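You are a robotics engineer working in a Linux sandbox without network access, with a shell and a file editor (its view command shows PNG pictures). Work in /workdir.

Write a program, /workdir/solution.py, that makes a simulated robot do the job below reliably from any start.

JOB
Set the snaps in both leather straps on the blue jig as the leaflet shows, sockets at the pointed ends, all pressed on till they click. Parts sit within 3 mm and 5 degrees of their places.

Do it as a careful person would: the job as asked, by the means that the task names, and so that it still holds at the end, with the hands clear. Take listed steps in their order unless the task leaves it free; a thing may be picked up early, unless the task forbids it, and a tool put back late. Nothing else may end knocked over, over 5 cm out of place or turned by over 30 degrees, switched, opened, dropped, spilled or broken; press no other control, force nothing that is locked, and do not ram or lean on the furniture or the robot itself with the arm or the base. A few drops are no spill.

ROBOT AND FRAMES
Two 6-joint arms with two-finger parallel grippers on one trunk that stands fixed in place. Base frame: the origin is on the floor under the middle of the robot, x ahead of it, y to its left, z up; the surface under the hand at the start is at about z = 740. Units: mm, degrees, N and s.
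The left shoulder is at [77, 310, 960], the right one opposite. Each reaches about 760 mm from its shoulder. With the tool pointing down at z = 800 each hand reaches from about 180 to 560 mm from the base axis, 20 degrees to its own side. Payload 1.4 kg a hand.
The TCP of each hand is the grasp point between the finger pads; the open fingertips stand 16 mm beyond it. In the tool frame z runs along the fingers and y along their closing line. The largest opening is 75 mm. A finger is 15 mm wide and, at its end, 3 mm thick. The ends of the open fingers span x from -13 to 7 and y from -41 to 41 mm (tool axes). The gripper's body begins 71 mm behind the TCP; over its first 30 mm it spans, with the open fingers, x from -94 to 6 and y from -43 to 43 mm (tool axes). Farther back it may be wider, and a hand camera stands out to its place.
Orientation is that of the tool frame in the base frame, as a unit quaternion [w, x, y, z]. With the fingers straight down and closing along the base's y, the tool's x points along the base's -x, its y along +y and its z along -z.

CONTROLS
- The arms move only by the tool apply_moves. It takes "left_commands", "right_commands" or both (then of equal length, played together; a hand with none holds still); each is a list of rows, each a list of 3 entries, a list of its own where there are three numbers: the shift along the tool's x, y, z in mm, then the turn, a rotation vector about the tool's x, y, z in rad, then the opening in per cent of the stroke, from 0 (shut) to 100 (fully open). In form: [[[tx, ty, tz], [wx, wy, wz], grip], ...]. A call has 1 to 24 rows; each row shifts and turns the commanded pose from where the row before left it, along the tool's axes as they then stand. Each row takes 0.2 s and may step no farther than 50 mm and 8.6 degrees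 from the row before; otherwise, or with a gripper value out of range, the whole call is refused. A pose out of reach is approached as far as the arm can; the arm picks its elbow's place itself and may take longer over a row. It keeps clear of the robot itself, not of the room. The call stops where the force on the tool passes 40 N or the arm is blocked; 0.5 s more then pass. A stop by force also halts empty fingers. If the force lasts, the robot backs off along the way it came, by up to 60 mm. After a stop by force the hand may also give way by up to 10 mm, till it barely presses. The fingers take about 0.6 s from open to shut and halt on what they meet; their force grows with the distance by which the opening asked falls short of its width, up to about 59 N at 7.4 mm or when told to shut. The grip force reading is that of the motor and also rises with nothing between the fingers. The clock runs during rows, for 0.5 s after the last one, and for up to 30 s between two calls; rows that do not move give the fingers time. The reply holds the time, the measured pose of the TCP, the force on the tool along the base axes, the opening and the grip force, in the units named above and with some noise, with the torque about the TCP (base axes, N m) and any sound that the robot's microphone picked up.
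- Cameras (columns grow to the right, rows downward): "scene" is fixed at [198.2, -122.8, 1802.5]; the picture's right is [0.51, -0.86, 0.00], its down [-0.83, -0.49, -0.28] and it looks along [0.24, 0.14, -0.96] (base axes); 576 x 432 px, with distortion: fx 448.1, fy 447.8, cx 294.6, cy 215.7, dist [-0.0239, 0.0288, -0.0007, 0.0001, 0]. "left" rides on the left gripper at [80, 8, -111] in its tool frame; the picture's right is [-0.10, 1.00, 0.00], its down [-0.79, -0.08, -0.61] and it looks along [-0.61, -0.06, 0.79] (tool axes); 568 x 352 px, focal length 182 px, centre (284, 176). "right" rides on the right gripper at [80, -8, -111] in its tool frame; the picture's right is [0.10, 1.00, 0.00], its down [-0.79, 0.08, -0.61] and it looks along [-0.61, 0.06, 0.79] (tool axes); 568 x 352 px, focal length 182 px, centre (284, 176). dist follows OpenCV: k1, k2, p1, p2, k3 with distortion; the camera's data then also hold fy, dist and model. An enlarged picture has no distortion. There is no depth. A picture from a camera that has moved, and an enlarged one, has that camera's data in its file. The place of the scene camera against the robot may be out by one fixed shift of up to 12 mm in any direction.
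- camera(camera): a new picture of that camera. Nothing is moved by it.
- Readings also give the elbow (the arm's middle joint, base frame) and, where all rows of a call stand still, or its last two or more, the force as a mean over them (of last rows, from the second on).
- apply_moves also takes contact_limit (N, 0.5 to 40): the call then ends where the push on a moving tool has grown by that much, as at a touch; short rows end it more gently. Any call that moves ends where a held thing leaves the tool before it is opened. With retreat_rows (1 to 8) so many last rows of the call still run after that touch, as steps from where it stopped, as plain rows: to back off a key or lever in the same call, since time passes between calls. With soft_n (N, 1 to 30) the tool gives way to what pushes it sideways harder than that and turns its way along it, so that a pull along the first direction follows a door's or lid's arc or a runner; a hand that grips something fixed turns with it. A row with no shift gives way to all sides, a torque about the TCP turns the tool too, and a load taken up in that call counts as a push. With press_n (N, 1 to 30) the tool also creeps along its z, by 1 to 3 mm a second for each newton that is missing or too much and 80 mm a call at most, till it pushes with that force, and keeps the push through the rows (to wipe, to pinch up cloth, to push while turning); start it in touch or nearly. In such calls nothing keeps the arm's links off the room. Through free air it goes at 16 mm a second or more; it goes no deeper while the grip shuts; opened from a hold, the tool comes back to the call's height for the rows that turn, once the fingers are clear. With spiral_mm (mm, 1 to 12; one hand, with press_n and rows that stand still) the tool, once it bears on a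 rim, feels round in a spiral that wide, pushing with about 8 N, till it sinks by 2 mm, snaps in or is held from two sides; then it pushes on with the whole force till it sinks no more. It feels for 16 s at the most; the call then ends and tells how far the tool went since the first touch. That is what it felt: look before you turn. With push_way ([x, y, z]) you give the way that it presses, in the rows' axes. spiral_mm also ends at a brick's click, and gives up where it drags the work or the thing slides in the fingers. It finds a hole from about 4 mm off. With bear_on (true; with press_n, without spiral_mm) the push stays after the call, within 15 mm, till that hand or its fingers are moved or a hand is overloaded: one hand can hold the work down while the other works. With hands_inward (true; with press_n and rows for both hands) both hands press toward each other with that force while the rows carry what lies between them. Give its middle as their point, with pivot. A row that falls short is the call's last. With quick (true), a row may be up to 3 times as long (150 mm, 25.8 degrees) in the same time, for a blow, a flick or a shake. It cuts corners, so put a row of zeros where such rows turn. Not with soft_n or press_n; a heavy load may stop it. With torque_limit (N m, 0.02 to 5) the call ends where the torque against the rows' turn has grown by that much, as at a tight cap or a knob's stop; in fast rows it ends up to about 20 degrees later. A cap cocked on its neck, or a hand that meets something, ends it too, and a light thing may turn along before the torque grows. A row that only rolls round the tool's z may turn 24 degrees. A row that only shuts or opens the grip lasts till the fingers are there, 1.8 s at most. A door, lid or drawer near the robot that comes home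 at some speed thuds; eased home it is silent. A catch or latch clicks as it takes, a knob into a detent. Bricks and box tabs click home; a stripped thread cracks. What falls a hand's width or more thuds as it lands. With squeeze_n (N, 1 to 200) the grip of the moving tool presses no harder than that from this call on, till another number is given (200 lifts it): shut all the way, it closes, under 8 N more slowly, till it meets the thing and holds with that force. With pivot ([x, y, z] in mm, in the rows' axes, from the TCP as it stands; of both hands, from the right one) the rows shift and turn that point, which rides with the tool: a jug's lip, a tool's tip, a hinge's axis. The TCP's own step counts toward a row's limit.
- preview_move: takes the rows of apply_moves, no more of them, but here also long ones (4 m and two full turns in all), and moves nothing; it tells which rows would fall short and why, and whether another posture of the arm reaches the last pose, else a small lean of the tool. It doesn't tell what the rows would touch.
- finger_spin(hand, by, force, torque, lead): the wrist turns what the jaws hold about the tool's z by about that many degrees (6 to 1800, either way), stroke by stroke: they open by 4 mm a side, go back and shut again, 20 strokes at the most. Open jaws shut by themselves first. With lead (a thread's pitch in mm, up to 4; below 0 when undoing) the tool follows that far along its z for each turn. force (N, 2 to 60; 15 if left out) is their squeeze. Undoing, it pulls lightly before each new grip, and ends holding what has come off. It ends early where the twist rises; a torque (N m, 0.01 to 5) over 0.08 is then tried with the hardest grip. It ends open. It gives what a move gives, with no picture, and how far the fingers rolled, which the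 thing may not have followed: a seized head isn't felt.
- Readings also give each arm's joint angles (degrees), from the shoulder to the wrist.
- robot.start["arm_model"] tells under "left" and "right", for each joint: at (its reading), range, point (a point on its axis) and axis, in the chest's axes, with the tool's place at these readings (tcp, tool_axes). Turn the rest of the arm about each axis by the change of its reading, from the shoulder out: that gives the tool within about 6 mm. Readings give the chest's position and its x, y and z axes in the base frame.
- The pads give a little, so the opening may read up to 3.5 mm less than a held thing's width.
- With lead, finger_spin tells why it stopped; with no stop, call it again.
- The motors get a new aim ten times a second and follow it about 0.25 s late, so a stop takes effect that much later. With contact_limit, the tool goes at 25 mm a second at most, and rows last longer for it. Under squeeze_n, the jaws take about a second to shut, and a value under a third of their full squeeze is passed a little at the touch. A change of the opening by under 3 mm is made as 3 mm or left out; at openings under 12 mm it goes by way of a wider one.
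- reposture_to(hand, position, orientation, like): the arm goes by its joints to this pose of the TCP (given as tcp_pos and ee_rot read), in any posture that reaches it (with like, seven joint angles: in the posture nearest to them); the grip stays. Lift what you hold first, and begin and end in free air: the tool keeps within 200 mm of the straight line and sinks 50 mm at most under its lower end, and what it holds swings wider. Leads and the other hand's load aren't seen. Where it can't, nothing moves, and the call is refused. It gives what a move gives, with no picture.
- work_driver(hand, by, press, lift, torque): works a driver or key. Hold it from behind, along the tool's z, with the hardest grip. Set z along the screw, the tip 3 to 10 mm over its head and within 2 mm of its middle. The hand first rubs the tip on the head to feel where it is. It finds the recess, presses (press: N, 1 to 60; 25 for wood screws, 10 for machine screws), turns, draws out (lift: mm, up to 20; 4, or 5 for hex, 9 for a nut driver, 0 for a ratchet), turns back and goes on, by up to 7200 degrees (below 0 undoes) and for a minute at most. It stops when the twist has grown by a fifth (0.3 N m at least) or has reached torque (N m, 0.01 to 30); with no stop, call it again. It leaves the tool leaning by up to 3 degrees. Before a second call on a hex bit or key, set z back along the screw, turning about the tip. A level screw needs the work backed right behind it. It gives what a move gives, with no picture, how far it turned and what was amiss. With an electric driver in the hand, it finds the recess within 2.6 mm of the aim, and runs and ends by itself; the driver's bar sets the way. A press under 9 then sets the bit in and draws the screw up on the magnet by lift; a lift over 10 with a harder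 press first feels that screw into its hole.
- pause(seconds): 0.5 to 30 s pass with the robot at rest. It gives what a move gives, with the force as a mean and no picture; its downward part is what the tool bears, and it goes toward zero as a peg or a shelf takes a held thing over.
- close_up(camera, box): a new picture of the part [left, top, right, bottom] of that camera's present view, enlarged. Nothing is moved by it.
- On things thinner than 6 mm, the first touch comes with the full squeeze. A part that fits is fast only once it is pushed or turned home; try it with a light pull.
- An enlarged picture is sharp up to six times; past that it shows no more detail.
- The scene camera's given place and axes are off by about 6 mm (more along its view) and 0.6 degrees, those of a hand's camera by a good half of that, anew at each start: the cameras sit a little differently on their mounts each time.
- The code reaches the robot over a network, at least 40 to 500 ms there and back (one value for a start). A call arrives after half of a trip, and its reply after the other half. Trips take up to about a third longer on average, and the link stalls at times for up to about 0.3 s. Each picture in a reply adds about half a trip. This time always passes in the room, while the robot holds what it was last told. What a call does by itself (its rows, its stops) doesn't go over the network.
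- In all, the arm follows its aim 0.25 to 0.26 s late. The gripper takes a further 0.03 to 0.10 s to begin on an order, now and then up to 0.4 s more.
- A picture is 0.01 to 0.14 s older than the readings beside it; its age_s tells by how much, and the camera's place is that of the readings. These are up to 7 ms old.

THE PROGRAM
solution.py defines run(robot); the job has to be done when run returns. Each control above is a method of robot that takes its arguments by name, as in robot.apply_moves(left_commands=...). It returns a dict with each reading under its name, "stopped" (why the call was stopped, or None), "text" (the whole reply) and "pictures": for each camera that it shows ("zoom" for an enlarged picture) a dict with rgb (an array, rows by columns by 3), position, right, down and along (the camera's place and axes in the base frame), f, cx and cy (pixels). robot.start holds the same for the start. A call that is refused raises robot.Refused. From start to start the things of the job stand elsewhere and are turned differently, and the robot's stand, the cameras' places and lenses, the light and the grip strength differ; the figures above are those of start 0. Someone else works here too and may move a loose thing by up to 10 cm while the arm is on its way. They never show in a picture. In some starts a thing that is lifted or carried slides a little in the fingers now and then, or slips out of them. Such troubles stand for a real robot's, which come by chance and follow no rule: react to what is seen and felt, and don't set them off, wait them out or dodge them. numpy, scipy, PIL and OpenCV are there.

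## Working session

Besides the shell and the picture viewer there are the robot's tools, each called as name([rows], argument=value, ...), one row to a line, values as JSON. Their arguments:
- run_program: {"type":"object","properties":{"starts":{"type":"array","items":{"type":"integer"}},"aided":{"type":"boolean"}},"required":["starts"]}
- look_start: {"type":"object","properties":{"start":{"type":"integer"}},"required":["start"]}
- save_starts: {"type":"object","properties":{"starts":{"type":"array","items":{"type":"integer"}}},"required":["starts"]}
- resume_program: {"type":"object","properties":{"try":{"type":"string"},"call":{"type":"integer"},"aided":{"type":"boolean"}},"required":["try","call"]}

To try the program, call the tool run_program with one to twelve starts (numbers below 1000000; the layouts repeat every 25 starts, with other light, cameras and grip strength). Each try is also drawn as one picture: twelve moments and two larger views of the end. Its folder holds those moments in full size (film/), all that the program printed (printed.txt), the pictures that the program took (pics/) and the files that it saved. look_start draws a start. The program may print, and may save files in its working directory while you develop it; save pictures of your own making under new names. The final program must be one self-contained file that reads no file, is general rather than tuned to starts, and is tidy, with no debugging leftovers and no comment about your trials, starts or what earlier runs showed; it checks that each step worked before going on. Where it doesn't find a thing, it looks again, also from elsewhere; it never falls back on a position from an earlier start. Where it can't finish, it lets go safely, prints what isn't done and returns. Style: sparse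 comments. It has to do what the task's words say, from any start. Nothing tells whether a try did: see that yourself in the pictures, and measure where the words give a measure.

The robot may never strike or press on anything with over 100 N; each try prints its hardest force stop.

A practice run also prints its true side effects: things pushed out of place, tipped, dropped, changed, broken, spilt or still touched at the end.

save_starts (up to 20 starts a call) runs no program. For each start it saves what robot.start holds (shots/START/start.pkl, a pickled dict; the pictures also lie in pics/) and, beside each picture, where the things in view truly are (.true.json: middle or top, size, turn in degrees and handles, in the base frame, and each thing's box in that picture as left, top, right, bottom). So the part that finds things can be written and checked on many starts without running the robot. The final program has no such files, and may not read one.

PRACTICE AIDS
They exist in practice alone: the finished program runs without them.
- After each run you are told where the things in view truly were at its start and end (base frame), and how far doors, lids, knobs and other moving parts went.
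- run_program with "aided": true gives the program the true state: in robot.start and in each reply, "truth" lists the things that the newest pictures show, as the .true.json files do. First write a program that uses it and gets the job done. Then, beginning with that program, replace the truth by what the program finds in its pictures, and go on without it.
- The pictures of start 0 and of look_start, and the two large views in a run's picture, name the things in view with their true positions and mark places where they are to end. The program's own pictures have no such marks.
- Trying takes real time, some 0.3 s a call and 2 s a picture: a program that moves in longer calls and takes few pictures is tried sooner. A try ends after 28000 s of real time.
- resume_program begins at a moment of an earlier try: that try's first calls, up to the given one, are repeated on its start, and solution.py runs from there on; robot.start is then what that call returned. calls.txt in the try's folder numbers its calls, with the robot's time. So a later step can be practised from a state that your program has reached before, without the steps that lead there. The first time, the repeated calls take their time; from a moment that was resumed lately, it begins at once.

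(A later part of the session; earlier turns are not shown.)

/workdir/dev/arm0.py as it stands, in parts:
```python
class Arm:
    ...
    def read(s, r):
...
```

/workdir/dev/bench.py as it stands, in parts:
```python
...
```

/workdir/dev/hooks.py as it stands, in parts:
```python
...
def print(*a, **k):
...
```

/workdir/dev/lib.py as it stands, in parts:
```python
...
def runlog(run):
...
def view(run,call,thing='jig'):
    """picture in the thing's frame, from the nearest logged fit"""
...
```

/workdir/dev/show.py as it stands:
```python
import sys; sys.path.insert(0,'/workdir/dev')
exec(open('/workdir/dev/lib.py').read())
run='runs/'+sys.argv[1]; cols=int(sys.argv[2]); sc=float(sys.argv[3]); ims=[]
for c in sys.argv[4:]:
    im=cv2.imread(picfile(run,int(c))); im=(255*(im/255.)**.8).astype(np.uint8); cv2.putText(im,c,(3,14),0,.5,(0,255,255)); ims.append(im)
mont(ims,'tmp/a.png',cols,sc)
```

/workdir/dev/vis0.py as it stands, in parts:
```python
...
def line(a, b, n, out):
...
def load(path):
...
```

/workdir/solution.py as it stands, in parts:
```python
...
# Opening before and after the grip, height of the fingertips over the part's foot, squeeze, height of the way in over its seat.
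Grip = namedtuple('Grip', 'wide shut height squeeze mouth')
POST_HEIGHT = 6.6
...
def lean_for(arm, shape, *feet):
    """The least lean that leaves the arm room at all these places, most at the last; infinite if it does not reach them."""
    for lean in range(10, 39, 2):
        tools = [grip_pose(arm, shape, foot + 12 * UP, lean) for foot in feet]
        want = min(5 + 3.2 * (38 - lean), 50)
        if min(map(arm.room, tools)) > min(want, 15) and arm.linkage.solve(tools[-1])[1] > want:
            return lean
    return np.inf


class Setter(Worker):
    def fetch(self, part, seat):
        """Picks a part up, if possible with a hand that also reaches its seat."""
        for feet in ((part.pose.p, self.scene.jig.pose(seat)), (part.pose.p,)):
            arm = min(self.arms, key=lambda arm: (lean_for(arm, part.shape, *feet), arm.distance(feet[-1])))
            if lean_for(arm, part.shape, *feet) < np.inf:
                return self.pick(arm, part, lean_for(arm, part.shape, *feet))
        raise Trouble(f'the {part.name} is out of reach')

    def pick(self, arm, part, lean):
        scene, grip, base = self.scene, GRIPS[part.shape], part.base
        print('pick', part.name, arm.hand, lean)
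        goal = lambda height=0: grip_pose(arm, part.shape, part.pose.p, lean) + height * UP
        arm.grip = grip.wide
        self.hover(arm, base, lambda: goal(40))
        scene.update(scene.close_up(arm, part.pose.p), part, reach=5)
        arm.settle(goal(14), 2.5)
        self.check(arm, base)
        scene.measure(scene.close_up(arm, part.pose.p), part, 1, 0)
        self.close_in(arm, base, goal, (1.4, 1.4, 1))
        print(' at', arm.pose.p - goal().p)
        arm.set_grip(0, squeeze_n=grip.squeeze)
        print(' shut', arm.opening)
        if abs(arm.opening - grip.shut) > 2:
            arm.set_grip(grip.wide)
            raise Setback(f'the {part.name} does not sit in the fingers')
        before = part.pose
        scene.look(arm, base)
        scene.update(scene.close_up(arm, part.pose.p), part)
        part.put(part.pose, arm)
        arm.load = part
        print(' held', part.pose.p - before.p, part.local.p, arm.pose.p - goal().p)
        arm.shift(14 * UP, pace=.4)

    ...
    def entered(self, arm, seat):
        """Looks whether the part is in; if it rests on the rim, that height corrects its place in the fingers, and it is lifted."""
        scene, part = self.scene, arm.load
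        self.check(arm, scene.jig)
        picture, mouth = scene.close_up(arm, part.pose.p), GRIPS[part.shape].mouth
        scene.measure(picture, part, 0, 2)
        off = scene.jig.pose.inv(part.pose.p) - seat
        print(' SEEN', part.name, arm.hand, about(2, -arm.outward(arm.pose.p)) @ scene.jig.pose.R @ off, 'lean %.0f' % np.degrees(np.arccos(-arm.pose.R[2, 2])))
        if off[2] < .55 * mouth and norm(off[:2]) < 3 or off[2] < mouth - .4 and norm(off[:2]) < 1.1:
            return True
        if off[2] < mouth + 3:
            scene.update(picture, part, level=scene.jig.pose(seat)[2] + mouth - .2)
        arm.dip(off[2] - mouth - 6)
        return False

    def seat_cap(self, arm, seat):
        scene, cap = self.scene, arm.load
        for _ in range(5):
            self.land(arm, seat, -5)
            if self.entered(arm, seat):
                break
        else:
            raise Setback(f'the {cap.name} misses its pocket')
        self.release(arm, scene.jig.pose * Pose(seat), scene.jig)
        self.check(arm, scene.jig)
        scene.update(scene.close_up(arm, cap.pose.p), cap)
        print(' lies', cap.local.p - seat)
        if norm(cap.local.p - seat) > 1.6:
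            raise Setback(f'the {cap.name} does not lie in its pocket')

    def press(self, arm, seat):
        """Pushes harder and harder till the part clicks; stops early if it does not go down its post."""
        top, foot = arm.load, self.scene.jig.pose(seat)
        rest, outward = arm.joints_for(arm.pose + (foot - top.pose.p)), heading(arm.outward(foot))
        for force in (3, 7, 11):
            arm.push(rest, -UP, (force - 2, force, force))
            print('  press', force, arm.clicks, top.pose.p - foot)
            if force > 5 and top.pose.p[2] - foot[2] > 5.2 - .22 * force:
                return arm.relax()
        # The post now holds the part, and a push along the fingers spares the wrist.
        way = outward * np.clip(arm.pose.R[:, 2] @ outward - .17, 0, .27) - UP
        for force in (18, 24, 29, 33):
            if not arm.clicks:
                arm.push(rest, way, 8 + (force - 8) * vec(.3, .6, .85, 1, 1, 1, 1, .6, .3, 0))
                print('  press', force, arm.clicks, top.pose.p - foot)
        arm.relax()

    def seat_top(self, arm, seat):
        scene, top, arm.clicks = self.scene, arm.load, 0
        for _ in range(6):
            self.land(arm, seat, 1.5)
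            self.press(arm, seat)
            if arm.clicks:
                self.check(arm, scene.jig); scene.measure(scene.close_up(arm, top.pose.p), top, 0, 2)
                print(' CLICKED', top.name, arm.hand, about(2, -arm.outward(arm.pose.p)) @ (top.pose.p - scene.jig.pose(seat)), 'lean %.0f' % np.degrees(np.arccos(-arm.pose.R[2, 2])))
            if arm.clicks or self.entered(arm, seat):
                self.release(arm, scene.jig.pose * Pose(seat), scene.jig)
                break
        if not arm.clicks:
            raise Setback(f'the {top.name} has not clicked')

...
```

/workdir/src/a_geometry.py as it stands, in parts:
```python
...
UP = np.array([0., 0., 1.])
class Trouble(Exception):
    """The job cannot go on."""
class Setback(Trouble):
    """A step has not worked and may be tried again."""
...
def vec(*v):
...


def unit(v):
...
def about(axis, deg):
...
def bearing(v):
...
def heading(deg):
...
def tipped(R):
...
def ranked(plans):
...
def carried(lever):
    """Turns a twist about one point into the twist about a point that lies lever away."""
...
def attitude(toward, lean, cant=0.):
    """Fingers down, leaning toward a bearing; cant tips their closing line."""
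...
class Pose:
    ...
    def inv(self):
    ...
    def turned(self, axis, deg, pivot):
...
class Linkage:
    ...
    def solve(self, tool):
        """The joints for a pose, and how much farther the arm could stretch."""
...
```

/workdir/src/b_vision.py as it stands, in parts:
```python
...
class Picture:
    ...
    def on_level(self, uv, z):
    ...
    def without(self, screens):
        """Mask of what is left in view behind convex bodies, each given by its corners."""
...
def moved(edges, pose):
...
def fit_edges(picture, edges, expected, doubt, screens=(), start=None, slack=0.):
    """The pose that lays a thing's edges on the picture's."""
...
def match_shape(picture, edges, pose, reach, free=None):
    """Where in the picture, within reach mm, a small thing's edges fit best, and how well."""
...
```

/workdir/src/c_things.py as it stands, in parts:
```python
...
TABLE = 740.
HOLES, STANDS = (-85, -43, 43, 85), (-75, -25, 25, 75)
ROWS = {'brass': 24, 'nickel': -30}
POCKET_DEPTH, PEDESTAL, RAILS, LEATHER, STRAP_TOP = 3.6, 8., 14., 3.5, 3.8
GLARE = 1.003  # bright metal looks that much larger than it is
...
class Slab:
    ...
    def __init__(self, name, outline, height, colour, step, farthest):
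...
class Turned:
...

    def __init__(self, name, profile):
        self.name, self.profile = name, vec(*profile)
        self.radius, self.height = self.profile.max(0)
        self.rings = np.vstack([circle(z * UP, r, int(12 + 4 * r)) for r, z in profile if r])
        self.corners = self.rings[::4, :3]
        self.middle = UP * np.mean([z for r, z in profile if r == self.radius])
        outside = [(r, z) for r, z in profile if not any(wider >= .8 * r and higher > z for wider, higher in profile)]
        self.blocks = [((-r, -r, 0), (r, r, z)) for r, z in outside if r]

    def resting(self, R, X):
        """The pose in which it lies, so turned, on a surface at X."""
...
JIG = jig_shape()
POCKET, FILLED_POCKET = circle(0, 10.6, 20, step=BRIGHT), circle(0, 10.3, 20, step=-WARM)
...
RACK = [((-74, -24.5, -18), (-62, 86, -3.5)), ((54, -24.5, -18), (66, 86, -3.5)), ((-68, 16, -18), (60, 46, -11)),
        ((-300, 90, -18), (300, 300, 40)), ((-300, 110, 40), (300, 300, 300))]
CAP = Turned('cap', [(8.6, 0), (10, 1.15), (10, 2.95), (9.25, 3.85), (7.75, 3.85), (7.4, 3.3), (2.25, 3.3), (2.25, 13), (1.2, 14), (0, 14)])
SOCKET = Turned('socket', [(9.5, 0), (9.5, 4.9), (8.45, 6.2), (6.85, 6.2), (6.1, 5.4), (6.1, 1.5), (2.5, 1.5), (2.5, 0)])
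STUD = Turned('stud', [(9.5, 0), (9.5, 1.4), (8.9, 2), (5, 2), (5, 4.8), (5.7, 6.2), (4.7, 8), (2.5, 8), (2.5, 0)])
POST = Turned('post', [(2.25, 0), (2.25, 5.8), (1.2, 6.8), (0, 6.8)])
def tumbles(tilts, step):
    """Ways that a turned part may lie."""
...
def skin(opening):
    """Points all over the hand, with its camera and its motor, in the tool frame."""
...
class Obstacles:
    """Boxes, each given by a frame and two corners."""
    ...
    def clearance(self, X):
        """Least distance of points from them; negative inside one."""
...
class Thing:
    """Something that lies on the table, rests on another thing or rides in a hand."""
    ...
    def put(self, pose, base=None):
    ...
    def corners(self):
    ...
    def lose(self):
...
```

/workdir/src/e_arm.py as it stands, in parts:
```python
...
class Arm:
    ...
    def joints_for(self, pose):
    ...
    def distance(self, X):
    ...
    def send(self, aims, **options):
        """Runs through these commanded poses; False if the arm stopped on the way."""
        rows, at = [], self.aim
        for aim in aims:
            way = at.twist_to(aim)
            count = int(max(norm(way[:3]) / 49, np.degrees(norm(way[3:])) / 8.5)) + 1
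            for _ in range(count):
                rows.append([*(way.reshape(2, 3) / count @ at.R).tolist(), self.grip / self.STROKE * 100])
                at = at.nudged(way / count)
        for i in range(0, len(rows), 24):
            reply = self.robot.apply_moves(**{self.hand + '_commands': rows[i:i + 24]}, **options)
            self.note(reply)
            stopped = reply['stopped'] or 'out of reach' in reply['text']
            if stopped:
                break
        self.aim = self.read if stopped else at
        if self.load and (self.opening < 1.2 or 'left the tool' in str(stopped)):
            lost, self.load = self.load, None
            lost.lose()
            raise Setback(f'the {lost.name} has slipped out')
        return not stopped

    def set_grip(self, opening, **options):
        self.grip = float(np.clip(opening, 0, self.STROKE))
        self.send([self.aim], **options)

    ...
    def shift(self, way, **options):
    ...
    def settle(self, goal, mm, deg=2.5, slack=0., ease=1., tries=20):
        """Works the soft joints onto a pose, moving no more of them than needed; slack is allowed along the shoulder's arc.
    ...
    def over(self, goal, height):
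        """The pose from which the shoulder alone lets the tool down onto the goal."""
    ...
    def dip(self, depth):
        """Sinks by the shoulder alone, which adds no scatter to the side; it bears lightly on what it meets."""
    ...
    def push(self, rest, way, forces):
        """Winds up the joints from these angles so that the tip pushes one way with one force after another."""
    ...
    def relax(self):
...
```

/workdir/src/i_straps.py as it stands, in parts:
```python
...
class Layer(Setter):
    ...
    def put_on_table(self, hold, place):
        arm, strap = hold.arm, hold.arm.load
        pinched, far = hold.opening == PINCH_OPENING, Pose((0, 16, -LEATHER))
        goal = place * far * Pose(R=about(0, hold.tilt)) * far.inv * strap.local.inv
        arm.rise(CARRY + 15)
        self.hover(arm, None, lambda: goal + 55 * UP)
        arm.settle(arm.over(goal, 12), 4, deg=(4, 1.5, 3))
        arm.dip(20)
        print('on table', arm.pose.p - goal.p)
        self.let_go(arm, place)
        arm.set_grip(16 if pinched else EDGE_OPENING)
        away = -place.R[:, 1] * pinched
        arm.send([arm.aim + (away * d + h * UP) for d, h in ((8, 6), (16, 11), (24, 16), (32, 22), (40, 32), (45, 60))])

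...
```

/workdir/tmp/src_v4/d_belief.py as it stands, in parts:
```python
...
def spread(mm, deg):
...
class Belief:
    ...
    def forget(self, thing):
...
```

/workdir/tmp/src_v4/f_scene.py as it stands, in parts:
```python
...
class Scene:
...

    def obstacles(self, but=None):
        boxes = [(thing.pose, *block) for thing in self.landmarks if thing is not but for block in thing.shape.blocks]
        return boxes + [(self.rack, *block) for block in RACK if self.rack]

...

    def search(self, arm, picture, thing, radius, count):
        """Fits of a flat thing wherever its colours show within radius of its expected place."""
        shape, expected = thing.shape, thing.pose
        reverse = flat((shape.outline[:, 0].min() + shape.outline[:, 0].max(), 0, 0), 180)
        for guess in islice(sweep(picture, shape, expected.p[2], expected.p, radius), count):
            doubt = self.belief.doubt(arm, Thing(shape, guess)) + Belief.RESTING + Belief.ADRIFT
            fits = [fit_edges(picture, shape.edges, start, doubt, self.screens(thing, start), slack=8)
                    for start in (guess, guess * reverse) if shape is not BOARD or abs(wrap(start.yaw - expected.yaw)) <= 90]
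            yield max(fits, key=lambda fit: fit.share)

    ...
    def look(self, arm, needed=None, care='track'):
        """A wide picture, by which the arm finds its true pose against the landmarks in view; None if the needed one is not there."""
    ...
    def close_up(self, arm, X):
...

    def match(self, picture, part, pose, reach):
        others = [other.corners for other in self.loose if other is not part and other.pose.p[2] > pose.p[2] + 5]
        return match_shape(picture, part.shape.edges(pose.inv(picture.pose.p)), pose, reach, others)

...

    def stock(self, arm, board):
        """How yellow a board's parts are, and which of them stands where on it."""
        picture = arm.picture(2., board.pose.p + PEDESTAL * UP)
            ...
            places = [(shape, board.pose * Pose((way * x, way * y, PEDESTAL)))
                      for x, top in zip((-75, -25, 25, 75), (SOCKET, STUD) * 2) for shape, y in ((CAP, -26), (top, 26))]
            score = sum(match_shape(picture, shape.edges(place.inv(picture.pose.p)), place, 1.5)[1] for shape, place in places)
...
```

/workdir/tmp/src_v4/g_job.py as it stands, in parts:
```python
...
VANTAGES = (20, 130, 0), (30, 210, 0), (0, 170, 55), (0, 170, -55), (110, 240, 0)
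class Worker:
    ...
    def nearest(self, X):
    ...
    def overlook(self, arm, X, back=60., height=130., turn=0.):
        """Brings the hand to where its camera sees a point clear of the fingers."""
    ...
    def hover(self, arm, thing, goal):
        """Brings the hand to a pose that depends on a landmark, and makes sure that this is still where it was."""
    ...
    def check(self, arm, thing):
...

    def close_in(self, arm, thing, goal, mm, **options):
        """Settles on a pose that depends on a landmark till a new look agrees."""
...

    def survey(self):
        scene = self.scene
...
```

```bash
cd /workdir && python3 - <<'E'
p='src/c_things.py'; s=open(p).read()
s=s.replace('''    def __init__(self, name, profile):
        self.name, self.profile = name, vec(*profile)
''','''    def __init__(self, name, profile, tiers=()):
        self.name, self.profile = name, vec(*profile)
''')
s=s.replace('''        outside = [(r, z) for r, z in profile if not any(wider >= .8 * r and higher > z for wider, higher in profile)]
        self.blocks = [((-r, -r, 0), (r, r, z)) for r, z in outside if r]
''','''        self.blocks = [((-r, -r, 0), (r, r, z)) for r, z in tiers]
''')
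s=s.replace("(2.25, 13), (1.2, 14), (0, 14)])","(2.25, 13), (1.2, 14), (0, 14)],\n             [(9, 3.8), (2.2, 14)])")
s=s.replace("(2.5, 1.5), (2.5, 0)])","(2.5, 1.5), (2.5, 0)], [(8.5, 6.2)])")
s=s.replace("(2.5, 8), (2.5, 0)])","(2.5, 8), (2.5, 0)], [(8.5, 2), (5, 8)])")
open(p,'w').write(s)

p='src/f_scene.py'; s=open(p).read()
old=s[s.index("    def obstacles(self, but=None):"):s.index("    def search(self")]
new='''    def at_rest(self, but=None):
        return [thing for thing in dict.fromkeys(self.landmarks + self.loose) if thing is not but and thing.base not in self.arms and not thing.astray]

    def obstacles(self, but=None):
        boxes = [(thing.pose, *block) for thing in self.at_rest(but) for block in thing.shape.blocks]
        return Obstacles(boxes + [(self.rack, *block) for block in RACK if self.rack])

    def floor(self, X):
        """The point under X on the table or on a flat thing."""
        levels = [thing.pose.p[2] for thing in self.at_rest() if isinstance(thing.shape, Slab)
                  and cv2.pointPolygonTest(thing.shape.outline.astype(np.float32), thing.pose.inv(X)[:2].tolist(), False) > 0]
        return vec(X[0], X[1], max([TABLE, *levels]))

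    def screens(self, thing, pose=None):
        """Bodies that may hide some of a thing's edges."""
        pose = pose or thing.pose
        return [(pose * other.local)(other.shape.corners) if other.base is thing else other.corners
                for other in self.loose if other is not thing and other.pose.p[2] > pose.p[2] - 1]

    def edges(self, thing):
        if thing.shape is not JIG:
            return thing.shape.edges
        caps = [part.local.p for part in self.parts if part.base is thing]
        pockets = [vec(x, y, 0) for x in HOLES for y in ROWS.values()]
        return np.vstack([JIG.edges, *(moved(FILLED_POCKET if any(norm(cap - at) < 9 for cap in caps) else POCKET, Pose(at)) for at in pockets)])

    def fit(self, arm, picture, thing, start=None):
        doubt = self.belief.doubt(arm, thing)
        return fit_edges(picture, self.edges(thing), thing.pose, doubt, self.screens(thing, start), start, 2 if start else 0)

'''
s=s.replace(old,new)
s=s.replace("fits = [fit_edges(picture, shape.edges, start, doubt, self.screens(thing, start), slack=8)","fits = [fit_edges(picture, self.edges(thing), start, doubt, self.screens(thing, start), slack=8)")
old=s[s.index("    def match(self, picture, part, pose, reach):"):s.index("    def stock(self")]
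new='''    def match(self, picture, part, poses, reach, hidden=()):
        """For each of these poses of a part: how well the picture shows it so within reach, and where at that level."""
        level = poses[0].p[2]
        free = picture.without([*hidden, *(other.corners for other in self.loose if other is not part and other.pose.p[2] > level + 5 and not other.astray)])
        matches = [match_shape(picture, part.shape.edges(pose.inv(picture.pose.p)), pose, reach, free) for pose in poses]
        return [(score, Pose(picture.on_level(uv, pose.p[2]), pose.R)) for (uv, score), pose in zip(matches, poses)]

    def update(self, picture, part, reach=4.):
        """Brings a part's place up to date, on its base or in the fingers."""
        (score, pose), = self.match(picture, part, [part.pose], reach)
        if score < .15:
            if part.base not in self.arms:
                part.lose()
            raise Setback(f'the {part.name} is not where it was')
        part.put(pose, part.base)

    def measure(self, picture, part, depth, tilt=0.):
        """Also finds a part's distance, which its size tells, and its tilt, given how doubtful they are. Tells how well it fits."""
        held = part.base in self.arms
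        if held:
            turns = range(-50, 51, 10)
            poses = [part.pose.turned(part.base.pose.R[:, 1], deg, part.pose(.6 * part.shape.height * UP)) for deg in turns]
            best = np.argmax([score * (.9 if deg else 1) for deg, (score, _) in zip(turns, self.match(picture, part, poses, 6))])
            part.put(poses[best], part.base)
            tilt += 4 * bool(turns[best])
        before = part.pose
        self.update(picture, part, 9)
        sight = unit(part.pose.p - picture.pose.p)
        slide = norm(np.cross(before.p - part.pose.p, sight))
        edges = part.shape.edges(part.pose.inv(picture.pose.p))
        edges[:, :3] *= GLARE
        if slide > 1.2 and held or depth > 2:
            depths = np.arange(-12, 12.1, 1.5)
            start = before.p + np.cross(sight, np.cross(part.pose.p - before.p, sight))
            scores = np.array([match_shape(picture, edges, Pose(start + d * sight, before.R), 1)[1] for d in depths])
            weights = np.maximum(scores - .8 * scores.max(), 0) + 1e-9
            part.put(Pose(start + sight * (weights @ depths) / weights.sum(), before.R), part.base)
        slide, across = slide * held, picture.pose.R[:, 0]
        turning = np.outer(across, across) if held else np.eye(3) - np.outer(before.R[:, 2], before.R[:, 2])
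        doubt = spread(.3, .2) + block_diag(np.outer(sight, sight) * (depth + slide) ** 2, turning * np.radians(tilt + slide) ** 2)
        fit = fit_edges(picture, edges, part.pose, doubt, slack=.6)
        if fit.bulk > .55:
            part.put(fit.pose, part.base)
        return fit.bulk

    def recognise(self, arm, part, around):
        """Looks for a lost part within some 55 mm of a point, however it may lie."""
        shape, picture = part.shape, arm.picture(2., around)
        known = [other.corners for other in self.parts if other is not part and (shape is CAP or other.shape is not CAP)]
        glimpses = []
        for x, y in product(range(-48, 49, 24), repeat=2):
            ground = self.floor(around + (x, y, 0))
            glimpses += self.match(picture, part, [shape.resting(R, ground) for R in tumbles((0, 30, 90, 128, 180), 45)], 13, known)
        for _ in range(3):
            score, pose = max(glimpses, key=lambda glimpse: glimpse[0])
            print(' glimpse', score, pose.p, tipped(pose.R))
            if score < .14:
                break
            glimpses = [glimpse for glimpse in glimpses if norm(glimpse[1].p - pose.p) > 18]
            ground = self.floor(pose(shape.middle))
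            picture = self.close_up(arm, ground)
            poses = [shape.resting(R, ground) for R in tumbles((0, 15, 30, 50, 70, 90, 110, 128, 150, 165, 180), 15)]
            score, pose = max(self.match(picture, part, poses, 12, known), key=lambda match: match[0])
            print(' closer', score, pose.p, tipped(pose.R))
            if score > .2:
                part.put(pose)
                if min(self.measure(picture, part, 3, 7) for _ in range(2)) > .55:
                    print(' RECOGNISED', part.pose(shape.height / 2 * UP), tipped(part.pose.R))
                    return True
                part.lose()
        return False

    def fit_held(self, arm, picture):
        """Brings a strap's place in the fingers up to date."""
        strap, pivot = arm.load, arm.pose([0, 0, 14])
        along, across, up = strap.pose.R.T
        carry = carried(strap.pose.p - pivot) @ block_diag(strap.pose.R, strap.pose.R)
        fit = fit_edges(picture, strap.shape.edges, strap.pose, carry @ spread((1.5, .6, .6), (1, 1.2, .6)) @ carry.T)
        if fit.share < .6:
            doubt = carry @ spread((5, 1, 2), (3, 4, 2)) @ carry.T
            starts = [strap.pose.turned(up, yaw, pivot).turned(across, pitch, pivot) + slide * along
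                      for yaw, pitch, slide in product((-4, -2, 0, 2, 4), (-8, 0, 8), (-7, 0, 7))]
            best = max((fit_edges(picture, strap.shape.edges, start, doubt, slack=3) for start in starts), key=lambda fit: fit.share + fit.bulk)
            fit = best if best.share + best.bulk > fit.share + fit.bulk + .15 else fit
        if fit.share > .3:
            strap.put(fit.pose, arm)
        return fit.share > .3

'''
s=s.replace(old,new)
s=s.replace("for x, top in zip((-75, -25, 25, 75), (SOCKET, STUD) * 2)","for x, top in zip(STANDS, (SOCKET, STUD) * 2)")
open(p,'w').write(s)

p='src/g_job.py'; s=open(p).read()
old=s[s.index("    def close_in(self"):s.index("    def survey(self):")]
new='''    def close_in(self, arm, thing, goal, mm, closer=None, **options):
        """Settles on a pose that depends on a landmark, and on what a closer look adds, till a new look agrees."""
        arm.settle(goal(), np.maximum(mm, 1.8) if closer else mm, **options)
        for looks in range(7):
            picture = self.check(arm, thing)
            if closer:
                closer()
            if not arm.settle(goal(), mm, ease=1.3 + .3 * looks, **options):
                return picture
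        raise Setback(f'the {arm.hand} hand does not come to rest')

'''
s=s.replace(old,new)
open(p,'w').write(s)
E
cat > src/h_parts.py <<'E'


# ---------------------------------------------------------------- caps, sockets and studs

# Opening before and after the grip, height of the fingertips over the part's foot, squeeze, height of the way in over its seat.
Grip = namedtuple('Grip', 'wide shut height squeeze mouth')
POST_HEIGHT = 6.6
GRIPS = {CAP: Grip(24, 3.3, 6.2, 30, POCKET_DEPTH), SOCKET: Grip(33, 17, 2.2, 200, POST_HEIGHT), STUD: Grip(26, 9.5, 3.6, 200, POST_HEIGHT)}
ACROSS = Grip(31, 18, 1, 30, 0)
LEANS = range(-44, 49, 4)
FINGERTIPS = vec([-6, 0, 16], [7, 0, 16])
# The camera judges distance least well, so after a miss the aim is varied along its view.
STRAYS = 0, 0, .9, -.9, 1.7, -1.7


def grip_pose(arm, shape, foot, lean):
    toward = arm.outward(foot)
    R = attitude(toward, lean)
    corner = foot + GRIPS[shape].height * UP - heading(toward) * np.clip(6.5 - lean / 7, 1.5, 5)
    return Pose(corner - R @ [6.5, 0, 16], R)


def cross_grip(part, toward, lean, lift):
    """The hand across the widest place of a part that lies anyhow, with the fingertips at least lift above what it lies on."""
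    R = attitude(toward, lean)
    tool = Pose(part.pose(part.shape.middle) - R @ [.5 + lean / 10, 0, 12], R)
    return tool + max(part.corners[:, 2].min() + lift - tool(FINGERTIPS)[:, 2].min(), 0) * UP


def place_pose(arm, foot):
    held = arm.load.local
    R = about(2, arm.outward(foot) - bearing(held.R[1]) + 90) @ held.R.T
    return Pose(foot - R @ held.p, R)


def lean_for(arm, shape, *feet):
    """The least lean that leaves the arm room at all these places, most at the last; infinite if it does not reach them."""
    for lean in range(10, 39, 2):
        tools = [grip_pose(arm, shape, foot + 12 * UP, lean) for foot in feet]
        want = min(5 + 3.2 * (38 - lean), 50)
        if min(map(arm.room, tools)) > min(want, 15) and arm.linkage.solve(tools[-1])[1] > want:
            return lean
    return np.inf


class Setter(Worker):
    def find_part(self, part):
        last = part.pose.p
        tiles = sorted((last + (x, y, 0) for x, y in product(range(-190, 191, 95), repeat=2)), key=lambda X: norm(X - last))
        for X, vantage in [*product(tiles[:1], VANTAGES[:1] + VANTAGES[2:4]), *product(tiles[1:], VANTAGES[:1])]:
            if 170 < X[0] < 780:
                arm, ground = self.nearest(X), self.scene.floor(X)
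                arm.grip = ACROSS.wide
                self.overlook(arm, ground, *vantage)
                self.scene.look(arm)
                if self.scene.recognise(arm, part, ground):
                    return
        raise Trouble(f'the {part.name} is lost')

    def fetch(self, part, seat):
        """Picks a part up, if possible with a hand that also reaches its seat; one that has fallen over or lies cramped is set down anew."""
        shape, grip, obstacles = part.shape, GRIPS[part.shape], self.scene.obstacles(part)
        foot = lambda: part.pose(grip.height * UP) - grip.height * UP
        for feet in ((foot(), self.scene.jig.pose(seat)), (foot(),)) if tipped(part.pose.R) < 14 else ():
            lean, _, arm = min((lean_for(arm, shape, *feet), arm.distance(feet[-1]), arm) for arm in self.arms)
            tool = lambda: grip_pose(arm, shape, foot(), lean)
            if lean < np.inf and (part.base or obstacles.clearance(tool()(skin(grip.wide))) > 0):
                return self.pick(arm, part, grip, tool)
        plans, points, axis = [], skin(ACROSS.wide), part.pose.R[:, 2]
        for toward, lean, lift in product(bearing(axis) + np.arange(0, 360, 15), LEANS[1:-2], (1, 3)):
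            tool = cross_grip(part, toward, lean, lift)
            skew = abs(tool.R[:, 1] @ axis)
            for arm in self.arms if skew < .4 else ():
                room = min(arm.room(tool), arm.room(tool + 45 * UP))
                if room > 3:
                    tilt = min(tipped(attitude(0, last) @ tool.R.T @ part.pose.R) for last in LEANS)
                    merit = min(room, 20) / 8 + min(obstacles.clearance(tool(points)), 3) - max(tilt, 20) / 6 - abs(lean - 10) / 40 - 12 * skew - lift / 2
                    plans.append((merit, (arm, toward, lean, lift)))
        if not plans:
            raise Trouble(f'the {part.name} is out of reach')
        arm, *way = ranked(plans)[0]
        print('across', arm.hand, way, tipped(part.pose.R))
        self.pick(arm, part, ACROSS, lambda: cross_grip(part, *way))
        self.put_down(arm, seat)

    def pick(self, arm, part, grip, tool):
        scene, base = self.scene, part.base
        print('pick', part.name, arm.hand, tipped(-tool().R))
        arm.grip = grip.wide
        self.hover(arm, base, lambda: tool() + 40 * UP)
        scene.update(scene.close_up(arm, part.pose.p), part, 5 if base else 9)
        arm.settle(tool() + 14 * UP, 2.5)
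        self.check(arm, base)
        if scene.measure(scene.close_up(arm, part.pose.p), part, *((1, 0) if base else (2.5, 3))) < .45:
            part.lose()
            raise Setback(f'the {part.name} does not stand as it did')
        self.close_in(arm, base, tool, (1.4, 1.4, 1))
        print(' at', arm.pose.p - tool().p)
        arm.set_grip(0, squeeze_n=grip.squeeze)
        print(' shut', arm.opening)
        if abs(arm.opening - grip.shut) > 2:
            arm.set_grip(grip.wide)
            part.lose()
            raise Setback(f'the {part.name} does not sit in the fingers')
        scene.look(arm, base)
        part.put(part.pose, arm)
        arm.load = part
        scene.update(scene.close_up(arm, part.pose.p), part, 6)
        print(' held', part.local.p)
        # The jaws have squared the part to their closing line.
        axis = unit(part.local.R[:, 2] * [1, 0, 1])
        part.local = Pose(part.local.p, np.c_[np.cross([0, 1, 0], axis), [0, 1, 0], axis])
        arm.shift(14 * UP, pace=.4)

    def release(self, arm, pose, base):
        part, arm.load = arm.load, None
        part.put(pose, base)
        arm.set_grip(arm.opening + 11)
        arm.shift(20 * UP)

    def landing(self, arm, seat):
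        """The hand's pose in which its part, as upright as can be, touches a free place of the table in reach of the hand for its seat."""
        part, jig, obstacles, points = arm.load, self.scene.jig, self.scene.obstacles(), skin(arm.opening + 11)
        setter, spots = self.nearest(jig.pose(seat)), []
        for spot in vec(*product(range(250, 561, 20), range(-300, 301, 25), [TABLE])):
            free = obstacles.clearance([spot + 5 * UP])
            if free > 20 and lean_for(setter, part.shape, spot, jig.pose(seat)) < np.inf:
                spots.append((min(free, 45) - norm(spot - jig.pose.p) / 8 - max(setter.distance(spot) - 400, 0) / 6, spot))
        for lean in sorted(LEANS, key=lambda lean: tipped(attitude(0, lean) @ part.local.R)):
            for turn, spot in product((0, 45, -45, 90, -90), ranked(spots)):
                tool = part.shape.resting(attitude(arm.outward(spot) + turn, lean) @ part.local.R, spot) * part.local.inv
                lift = max(TABLE - tool(points)[:, 2].min(), 0)
                if lift < 4 and min(arm.room(tool), arm.room(tool + 50 * UP)) > 10 and obstacles.clearance(tool(points)) > 12:
                    print('landing', spot, turn, lean, lift, tipped(tool.R @ part.local.R))
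                    return tool + lift * UP
        raise Trouble(f'there is no place to set the {part.name} down')

    def put_down(self, arm, seat):
        part, goal = arm.load, self.landing(arm, seat)
        self.hover(arm, None, lambda: goal + 45 * UP)
        self.close_in(arm, None, lambda: arm.over(goal, 7), 3, deg=1.5)
        arm.dip(12)
        print(' on table', arm.pose.p - goal.p)
        self.release(arm, part.pose, None)
        part.lose()

    def can_set(self, arm, seat):
        """Whether the part is held so that this hand can set it."""
        foot = self.scene.jig.pose(seat)
        tool = place_pose(arm, foot)
        lean = np.degrees(np.arctan2(tool.R[:, 2] @ heading(arm.outward(foot)), -tool.R[2, 2]))
        height = tool(FINGERTIPS)[:, 2].min() - foot[2]
        return 0 < lean < 43 and arm.room(tool) > 2 and height > max(GRIPS[arm.load.shape].height - 2.8, 0)

    def land(self, arm, seat, stray, height):
        """Lets the part down through the mouth of its pocket or post, aiming for this height over the seat; gives the seat as seen."""
        scene, jig, part = self.scene, self.scene.jig, arm.load
        post = Thing(POST, jig.pose * Pose(seat), jig)
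        lead = stray * heading(arm.outward(post.pose.p)) + (GRIPS[part.shape].mouth - .6) * UP

        def closer():
            picture = scene.close_up(arm, part.pose.p - 6 * UP)
            scene.measure(picture, part, .3, 1.5)
            if not self.can_set(arm, seat):
                raise Setback(f'the {part.name} has turned in the fingers')
            if part.shape is not CAP:
                (score, pose), = scene.match(picture, post, [jig.pose * Pose(seat)], 4)
                print(' post', score, jig.pose.inv(pose.p) - seat)
                if score > .2:
                    post.put(pose, jig)

        self.close_in(arm, jig, lambda: arm.over(place_pose(arm, post.pose.p + lead), 9), .5, closer, slack=1.5)
        print(' over', jig.pose.inv(part.pose.p) - post.local.p)
        arm.dip(part.pose.p[2] - post.pose.p[2] - height)
        print(' down', jig.pose.inv(part.pose.p) - post.local.p)
        return post.local.p

    def offset(self, arm, seat):
        """Where the part is seen to be from its seat."""
        scene, part = self.scene, arm.load
        self.check(arm, scene.jig)
        scene.measure(scene.close_up(arm, part.pose.p), part, 0, 2)
        off = scene.jig.pose.inv(part.pose.p) - seat
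        print(' SEEN', part.name, arm.hand, about(2, -arm.outward(arm.pose.p)) @ scene.jig.pose.R @ off, 'lean %.0f' % tipped(-arm.pose.R))
        return off

    def in_pocket(self, cap, seat):
        jig = self.scene.jig
        off = jig.pose.inv(cap.pose.p) - seat
        print(' lies', off, tipped(cap.pose.R))
        if norm(off[:2]) > 2 or off[2] > 1.5 or tipped(cap.pose.R) > 5:
            return False
        cap.put(jig.pose * Pose(seat), jig)
        return True

    def seat_cap(self, arm, seat):
        scene, cap = self.scene, arm.load
        for stray in STRAYS:
            off = self.offset(arm, self.land(arm, seat, stray, -5))
            if off[2] < 2 and norm(off[:2]) < 3 or off[2] < 3.1 and norm(off[:2]) < 1.1:
                break
            arm.shift((12 - off[2]) * UP)
        else:
            raise Setback(f'the {cap.name} misses its pocket')
        self.release(arm, scene.jig.pose * Pose(seat), scene.jig)
        self.check(arm, scene.jig)
        scene.measure(scene.close_up(arm, cap.pose.p), cap, .5, 3)
        if not self.in_pocket(cap, seat):
            cap.lose()
            raise Setback(f'the {cap.name} does not lie in its pocket')

    def press(self, arm, seat):
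        """Pushes harder and harder till the part clicks; stops early if it does not go down its post."""
        top, foot = arm.load, self.scene.jig.pose(seat)
        rest, outward = arm.joints_for(arm.pose + (foot - top.pose.p)), heading(arm.outward(foot))
        for force, most in ((3, np.inf), (7, 5.2), (11, 3.)):
            arm.push(rest, -UP, (force - 2, force, force))
            print('  press', force, arm.clicks, top.pose.p - foot)
            if top.pose.p[2] - foot[2] > most:
                return
        # The post now holds the part, and a push along the fingers spares the wrist.
        way = outward * np.clip(arm.pose.R[:, 2] @ outward - .17, 0, .27) - UP
        for force in (18, 24, 29, 33):
            if not arm.clicks:
                arm.push(rest, way, 8 + (force - 8) * vec(.3, .6, .85, 1, 1, 1, 1, .6, .3, 0))
                print('  press', force, arm.clicks, top.pose.p - foot)

    def seat_top(self, arm, seat):
        jig, top, arm.clicks = self.scene.jig, arm.load, 0
        for stray in STRAYS:
            post = self.land(arm, seat, stray, 1.5)
            try:
                self.press(arm, post)
            finally:
                if arm.clicks:
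                    arm.load = None
                    top.put(jig.pose * Pose(post), jig)
                arm.relax()
            if arm.clicks:
                arm.set_grip(GRIPS[top.shape].wide)
                return arm.shift(20 * UP)
            arm.shift((15 - self.offset(arm, post)[2]) * UP, pace=.4)
        raise Setback(f'the {top.name} has not clicked')

    def set_part(self, part, seat):
        jig, reason, failures = self.scene.jig, f'the {part.name} does not get to stand upright', 0
        for _ in range(16):
            try:
                if part.astray:
                    self.find_part(part)
                    if part.shape is CAP and self.in_pocket(part, seat):
                        return
                if part.base is jig:
                    return
                if part.base not in self.arms:
                    failures = 0
                    self.fetch(part, seat)
                elif failures > 1 or not self.can_set(part.base, seat):
                    self.put_down(part.base, seat)
                else:
                    arm = part.base
                    self.hover(arm, jig, lambda: place_pose(arm, jig.pose(seat) + 40 * UP))
                    (self.seat_cap if part.shape is CAP else self.seat_top)(arm, seat)
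            except Setback as setback:
                print('SETBACK', setback)
                reason, failures = setback, failures + 1
        raise Trouble(reason)
E
```

```text
(no output)
```

```bash
cd /workdir && python3 - <<'E'
p='src/h_parts.py'; s=open(p).read()
def rep(a,b):
    global s
    assert a in s,a
    s=s.replace(a,b)
rep('''        part.put(part.pose, arm)
        arm.load = part
        scene.update(scene.close_up(arm, part.pose.p), part, 6)
        print(' held', part.local.p)
        # The jaws have squared the part to their closing line.
        axis = unit(part.local.R[:, 2] * [1, 0, 1])
        part.local = Pose(part.local.p, np.c_[np.cross([0, 1, 0], axis), [0, 1, 0], axis])
''','''        arm.hold(part, part.pose)
        scene.update(scene.close_up(arm, part.pose.p), part, 6)
        print(' held', part.local.p)
''')
rep('''        self.release(arm, scene.jig.pose * Pose(seat), scene.jig)
        self.check(arm, scene.jig)
''','''        self.release(arm, scene.jig.pose * Pose(seat), scene.jig)
        cap.astray = True
        self.check(arm, scene.jig)
''')
rep('''        jig, top, arm.clicks = self.scene.jig, arm.load, 0
''','''        jig, top = self.scene.jig, arm.load
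''')
rep('''            try:
                self.press(arm, post)
            finally:
                if arm.clicks:
                    arm.load = None
                    top.put(jig.pose * Pose(post), jig)
                arm.relax()
            if arm.clicks:
                arm.set_grip(GRIPS[top.shape].wide)
                return arm.shift(20 * UP)
''','''            arm.clicks = 0
            self.press(arm, post)
            arm.relax()
            if arm.clicks:
                return self.release(arm, jig.pose * Pose(post), jig)
''')
rep('''        arm.set_grip(arm.opening + 11)
''','''        arm.set_grip(max(arm.opening, GRIPS[part.shape].shut) + 11)
''')
open(p,'w').write(s)

p='src/e_arm.py'; s=open(p).read()
rep("        if self.load and (self.opening < 1.2","        if self.load and not self.clicks and (self.opening < 1.2")
rep('''    def set_grip(self''','''    def hold(self, thing, pose):
        self.belief.forget(thing)
        thing.put(pose, self)
        self.load, self.clicks = thing, 0

    def set_grip(self''')
open(p,'w').write(s)
E
cat > tmp/v1.py <<'E'
exec(open('/workdir/dev/bench.py').read())
run='/workdir/runs/027_start11'; D=runlog(run)
v=[v for v in D['views'] if v['call']==406 and 'strap' in v['thing']][0]
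T=(Pose(*v['read'])*Pose(*v['rel'])).inv
for m in D['moves']:
    if 401<m['call']<410: print(m['call'],(T*Pose(*m['read']))([0,0,16]),m['q'],m['ok'])
v=[v for v in D['views'] if v['call']==443 and 'strap' in v['thing']][0]
T=(Pose(*v['read'])*Pose(*v['rel'])).inv
for m in D['moves']:
    if 440<m['call']<448: print(m['call'],(T*Pose(*m['read']))([0,0,16]),m['q'],m['ok'],m['w'])
E
python3 tmp/v1.py;  sed -n 319,329p runs/027_start11/log.txt | cut -c1-200; sed -n 356,361p runs/027_start11/log.txt | cut -c1-200; python3 dev/show.py 027_start11 2 1.4 406 409 443 445
```

```text
402 [-94.58 -25.69  14.99] [ -22.7    56.4    74.23    1.16   17.4  -104.49] True
403 [-94.64 -24.16  17.54] [ -22.7    56.3    74.23    0.76   17.8  -104.79] True
405 [-93.78 -13.28   9.18] [ -22.4    59.4    70.33    1.26   17.8  -104.39] True
407 [-93.94   0.04  -1.64] [ -21.8    63.2    65.63    1.66   17.3  -104.09] True
408 [-94.67  -1.02  -2.58] [ -21.7    63.2    65.63    1.96   17.3  -103.89] True
441 [8.03 1.62 3.87] [-34.2   17.3  128.03  31.76  25.2  -87.49] True 43.8
442 [9.23 7.23 6.66] [-34.3   16.6  128.03  31.06  25.   -87.09] True 43.8
444 [9.18 5.79 3.66] [-34.2   17.8  127.03  32.06  24.9  -86.79] True 43.8
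446 [8.49 2.73 3.56] [-34.4   18.   127.03  32.66  25.4  -86.99] True 0.0
447 [8.27 3.2  4.25] [-34.4   17.8  127.03  32.86  25.4  -86.89] True 44.3
[397] plan left -40 [320.  140.  743.5] -135.0
[401]    reg l black strap seek True 0.92/0.96 [ 4.13  5.04  4.22  0.76 -0.07  0.03]
[403]    settle 2 2 [ 0.15 -0.67 -0.09] room 11
[404]    reg l black strap track True 0.96/1.00 [ 0.84  0.32 -0.14 -0.07  0.32  0.11]
[404]    reg l jig aside True 0.73/0.94 [ 1.03  0.85 -0.5  -0.24 -0.13 -0.58]
[404]    settle 2 0 [ 2.39 -0.52 -0.59] room 11
[405]    settle 2 1 [-0.18 -0.91  1.3 ] room 12
[406]    reg l black strap track True 0.92/0.99 [ 0.27 -0.34  0.6   0.12  0.07  0.02]
[406]    settle 2 0 [ 1.09 -1.83  1.62] room 12
[408]    settle 1.5 2 [-0.12 -0.36  0.47] room 12
[409]    reg l black strap track False 0.27/0.56 [0. 0. 0. 0. 0. 0.]
[440]    settle 3 0 [-1.2   2.14 -2.26] room 28
[442]    settle 1.5 2 [ 1.6  -1.39  1.58] room 27
[443]    reg l black strap track True 0.95/0.98 [-0.08  0.65  0.08  0.03 -0.1  -0.09]
[443]    settle 1.5 0 [ 2.05 -1.02  0.9 ] room 27
[445]    reg l black strap track True 0.95/0.98 [ 0.31 -0.53  0.25 -0.   -0.04 -0.04]
[445] edge at [ 5.49 -3.21  4.59] [-0.5  -0.47 -0.69]
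```

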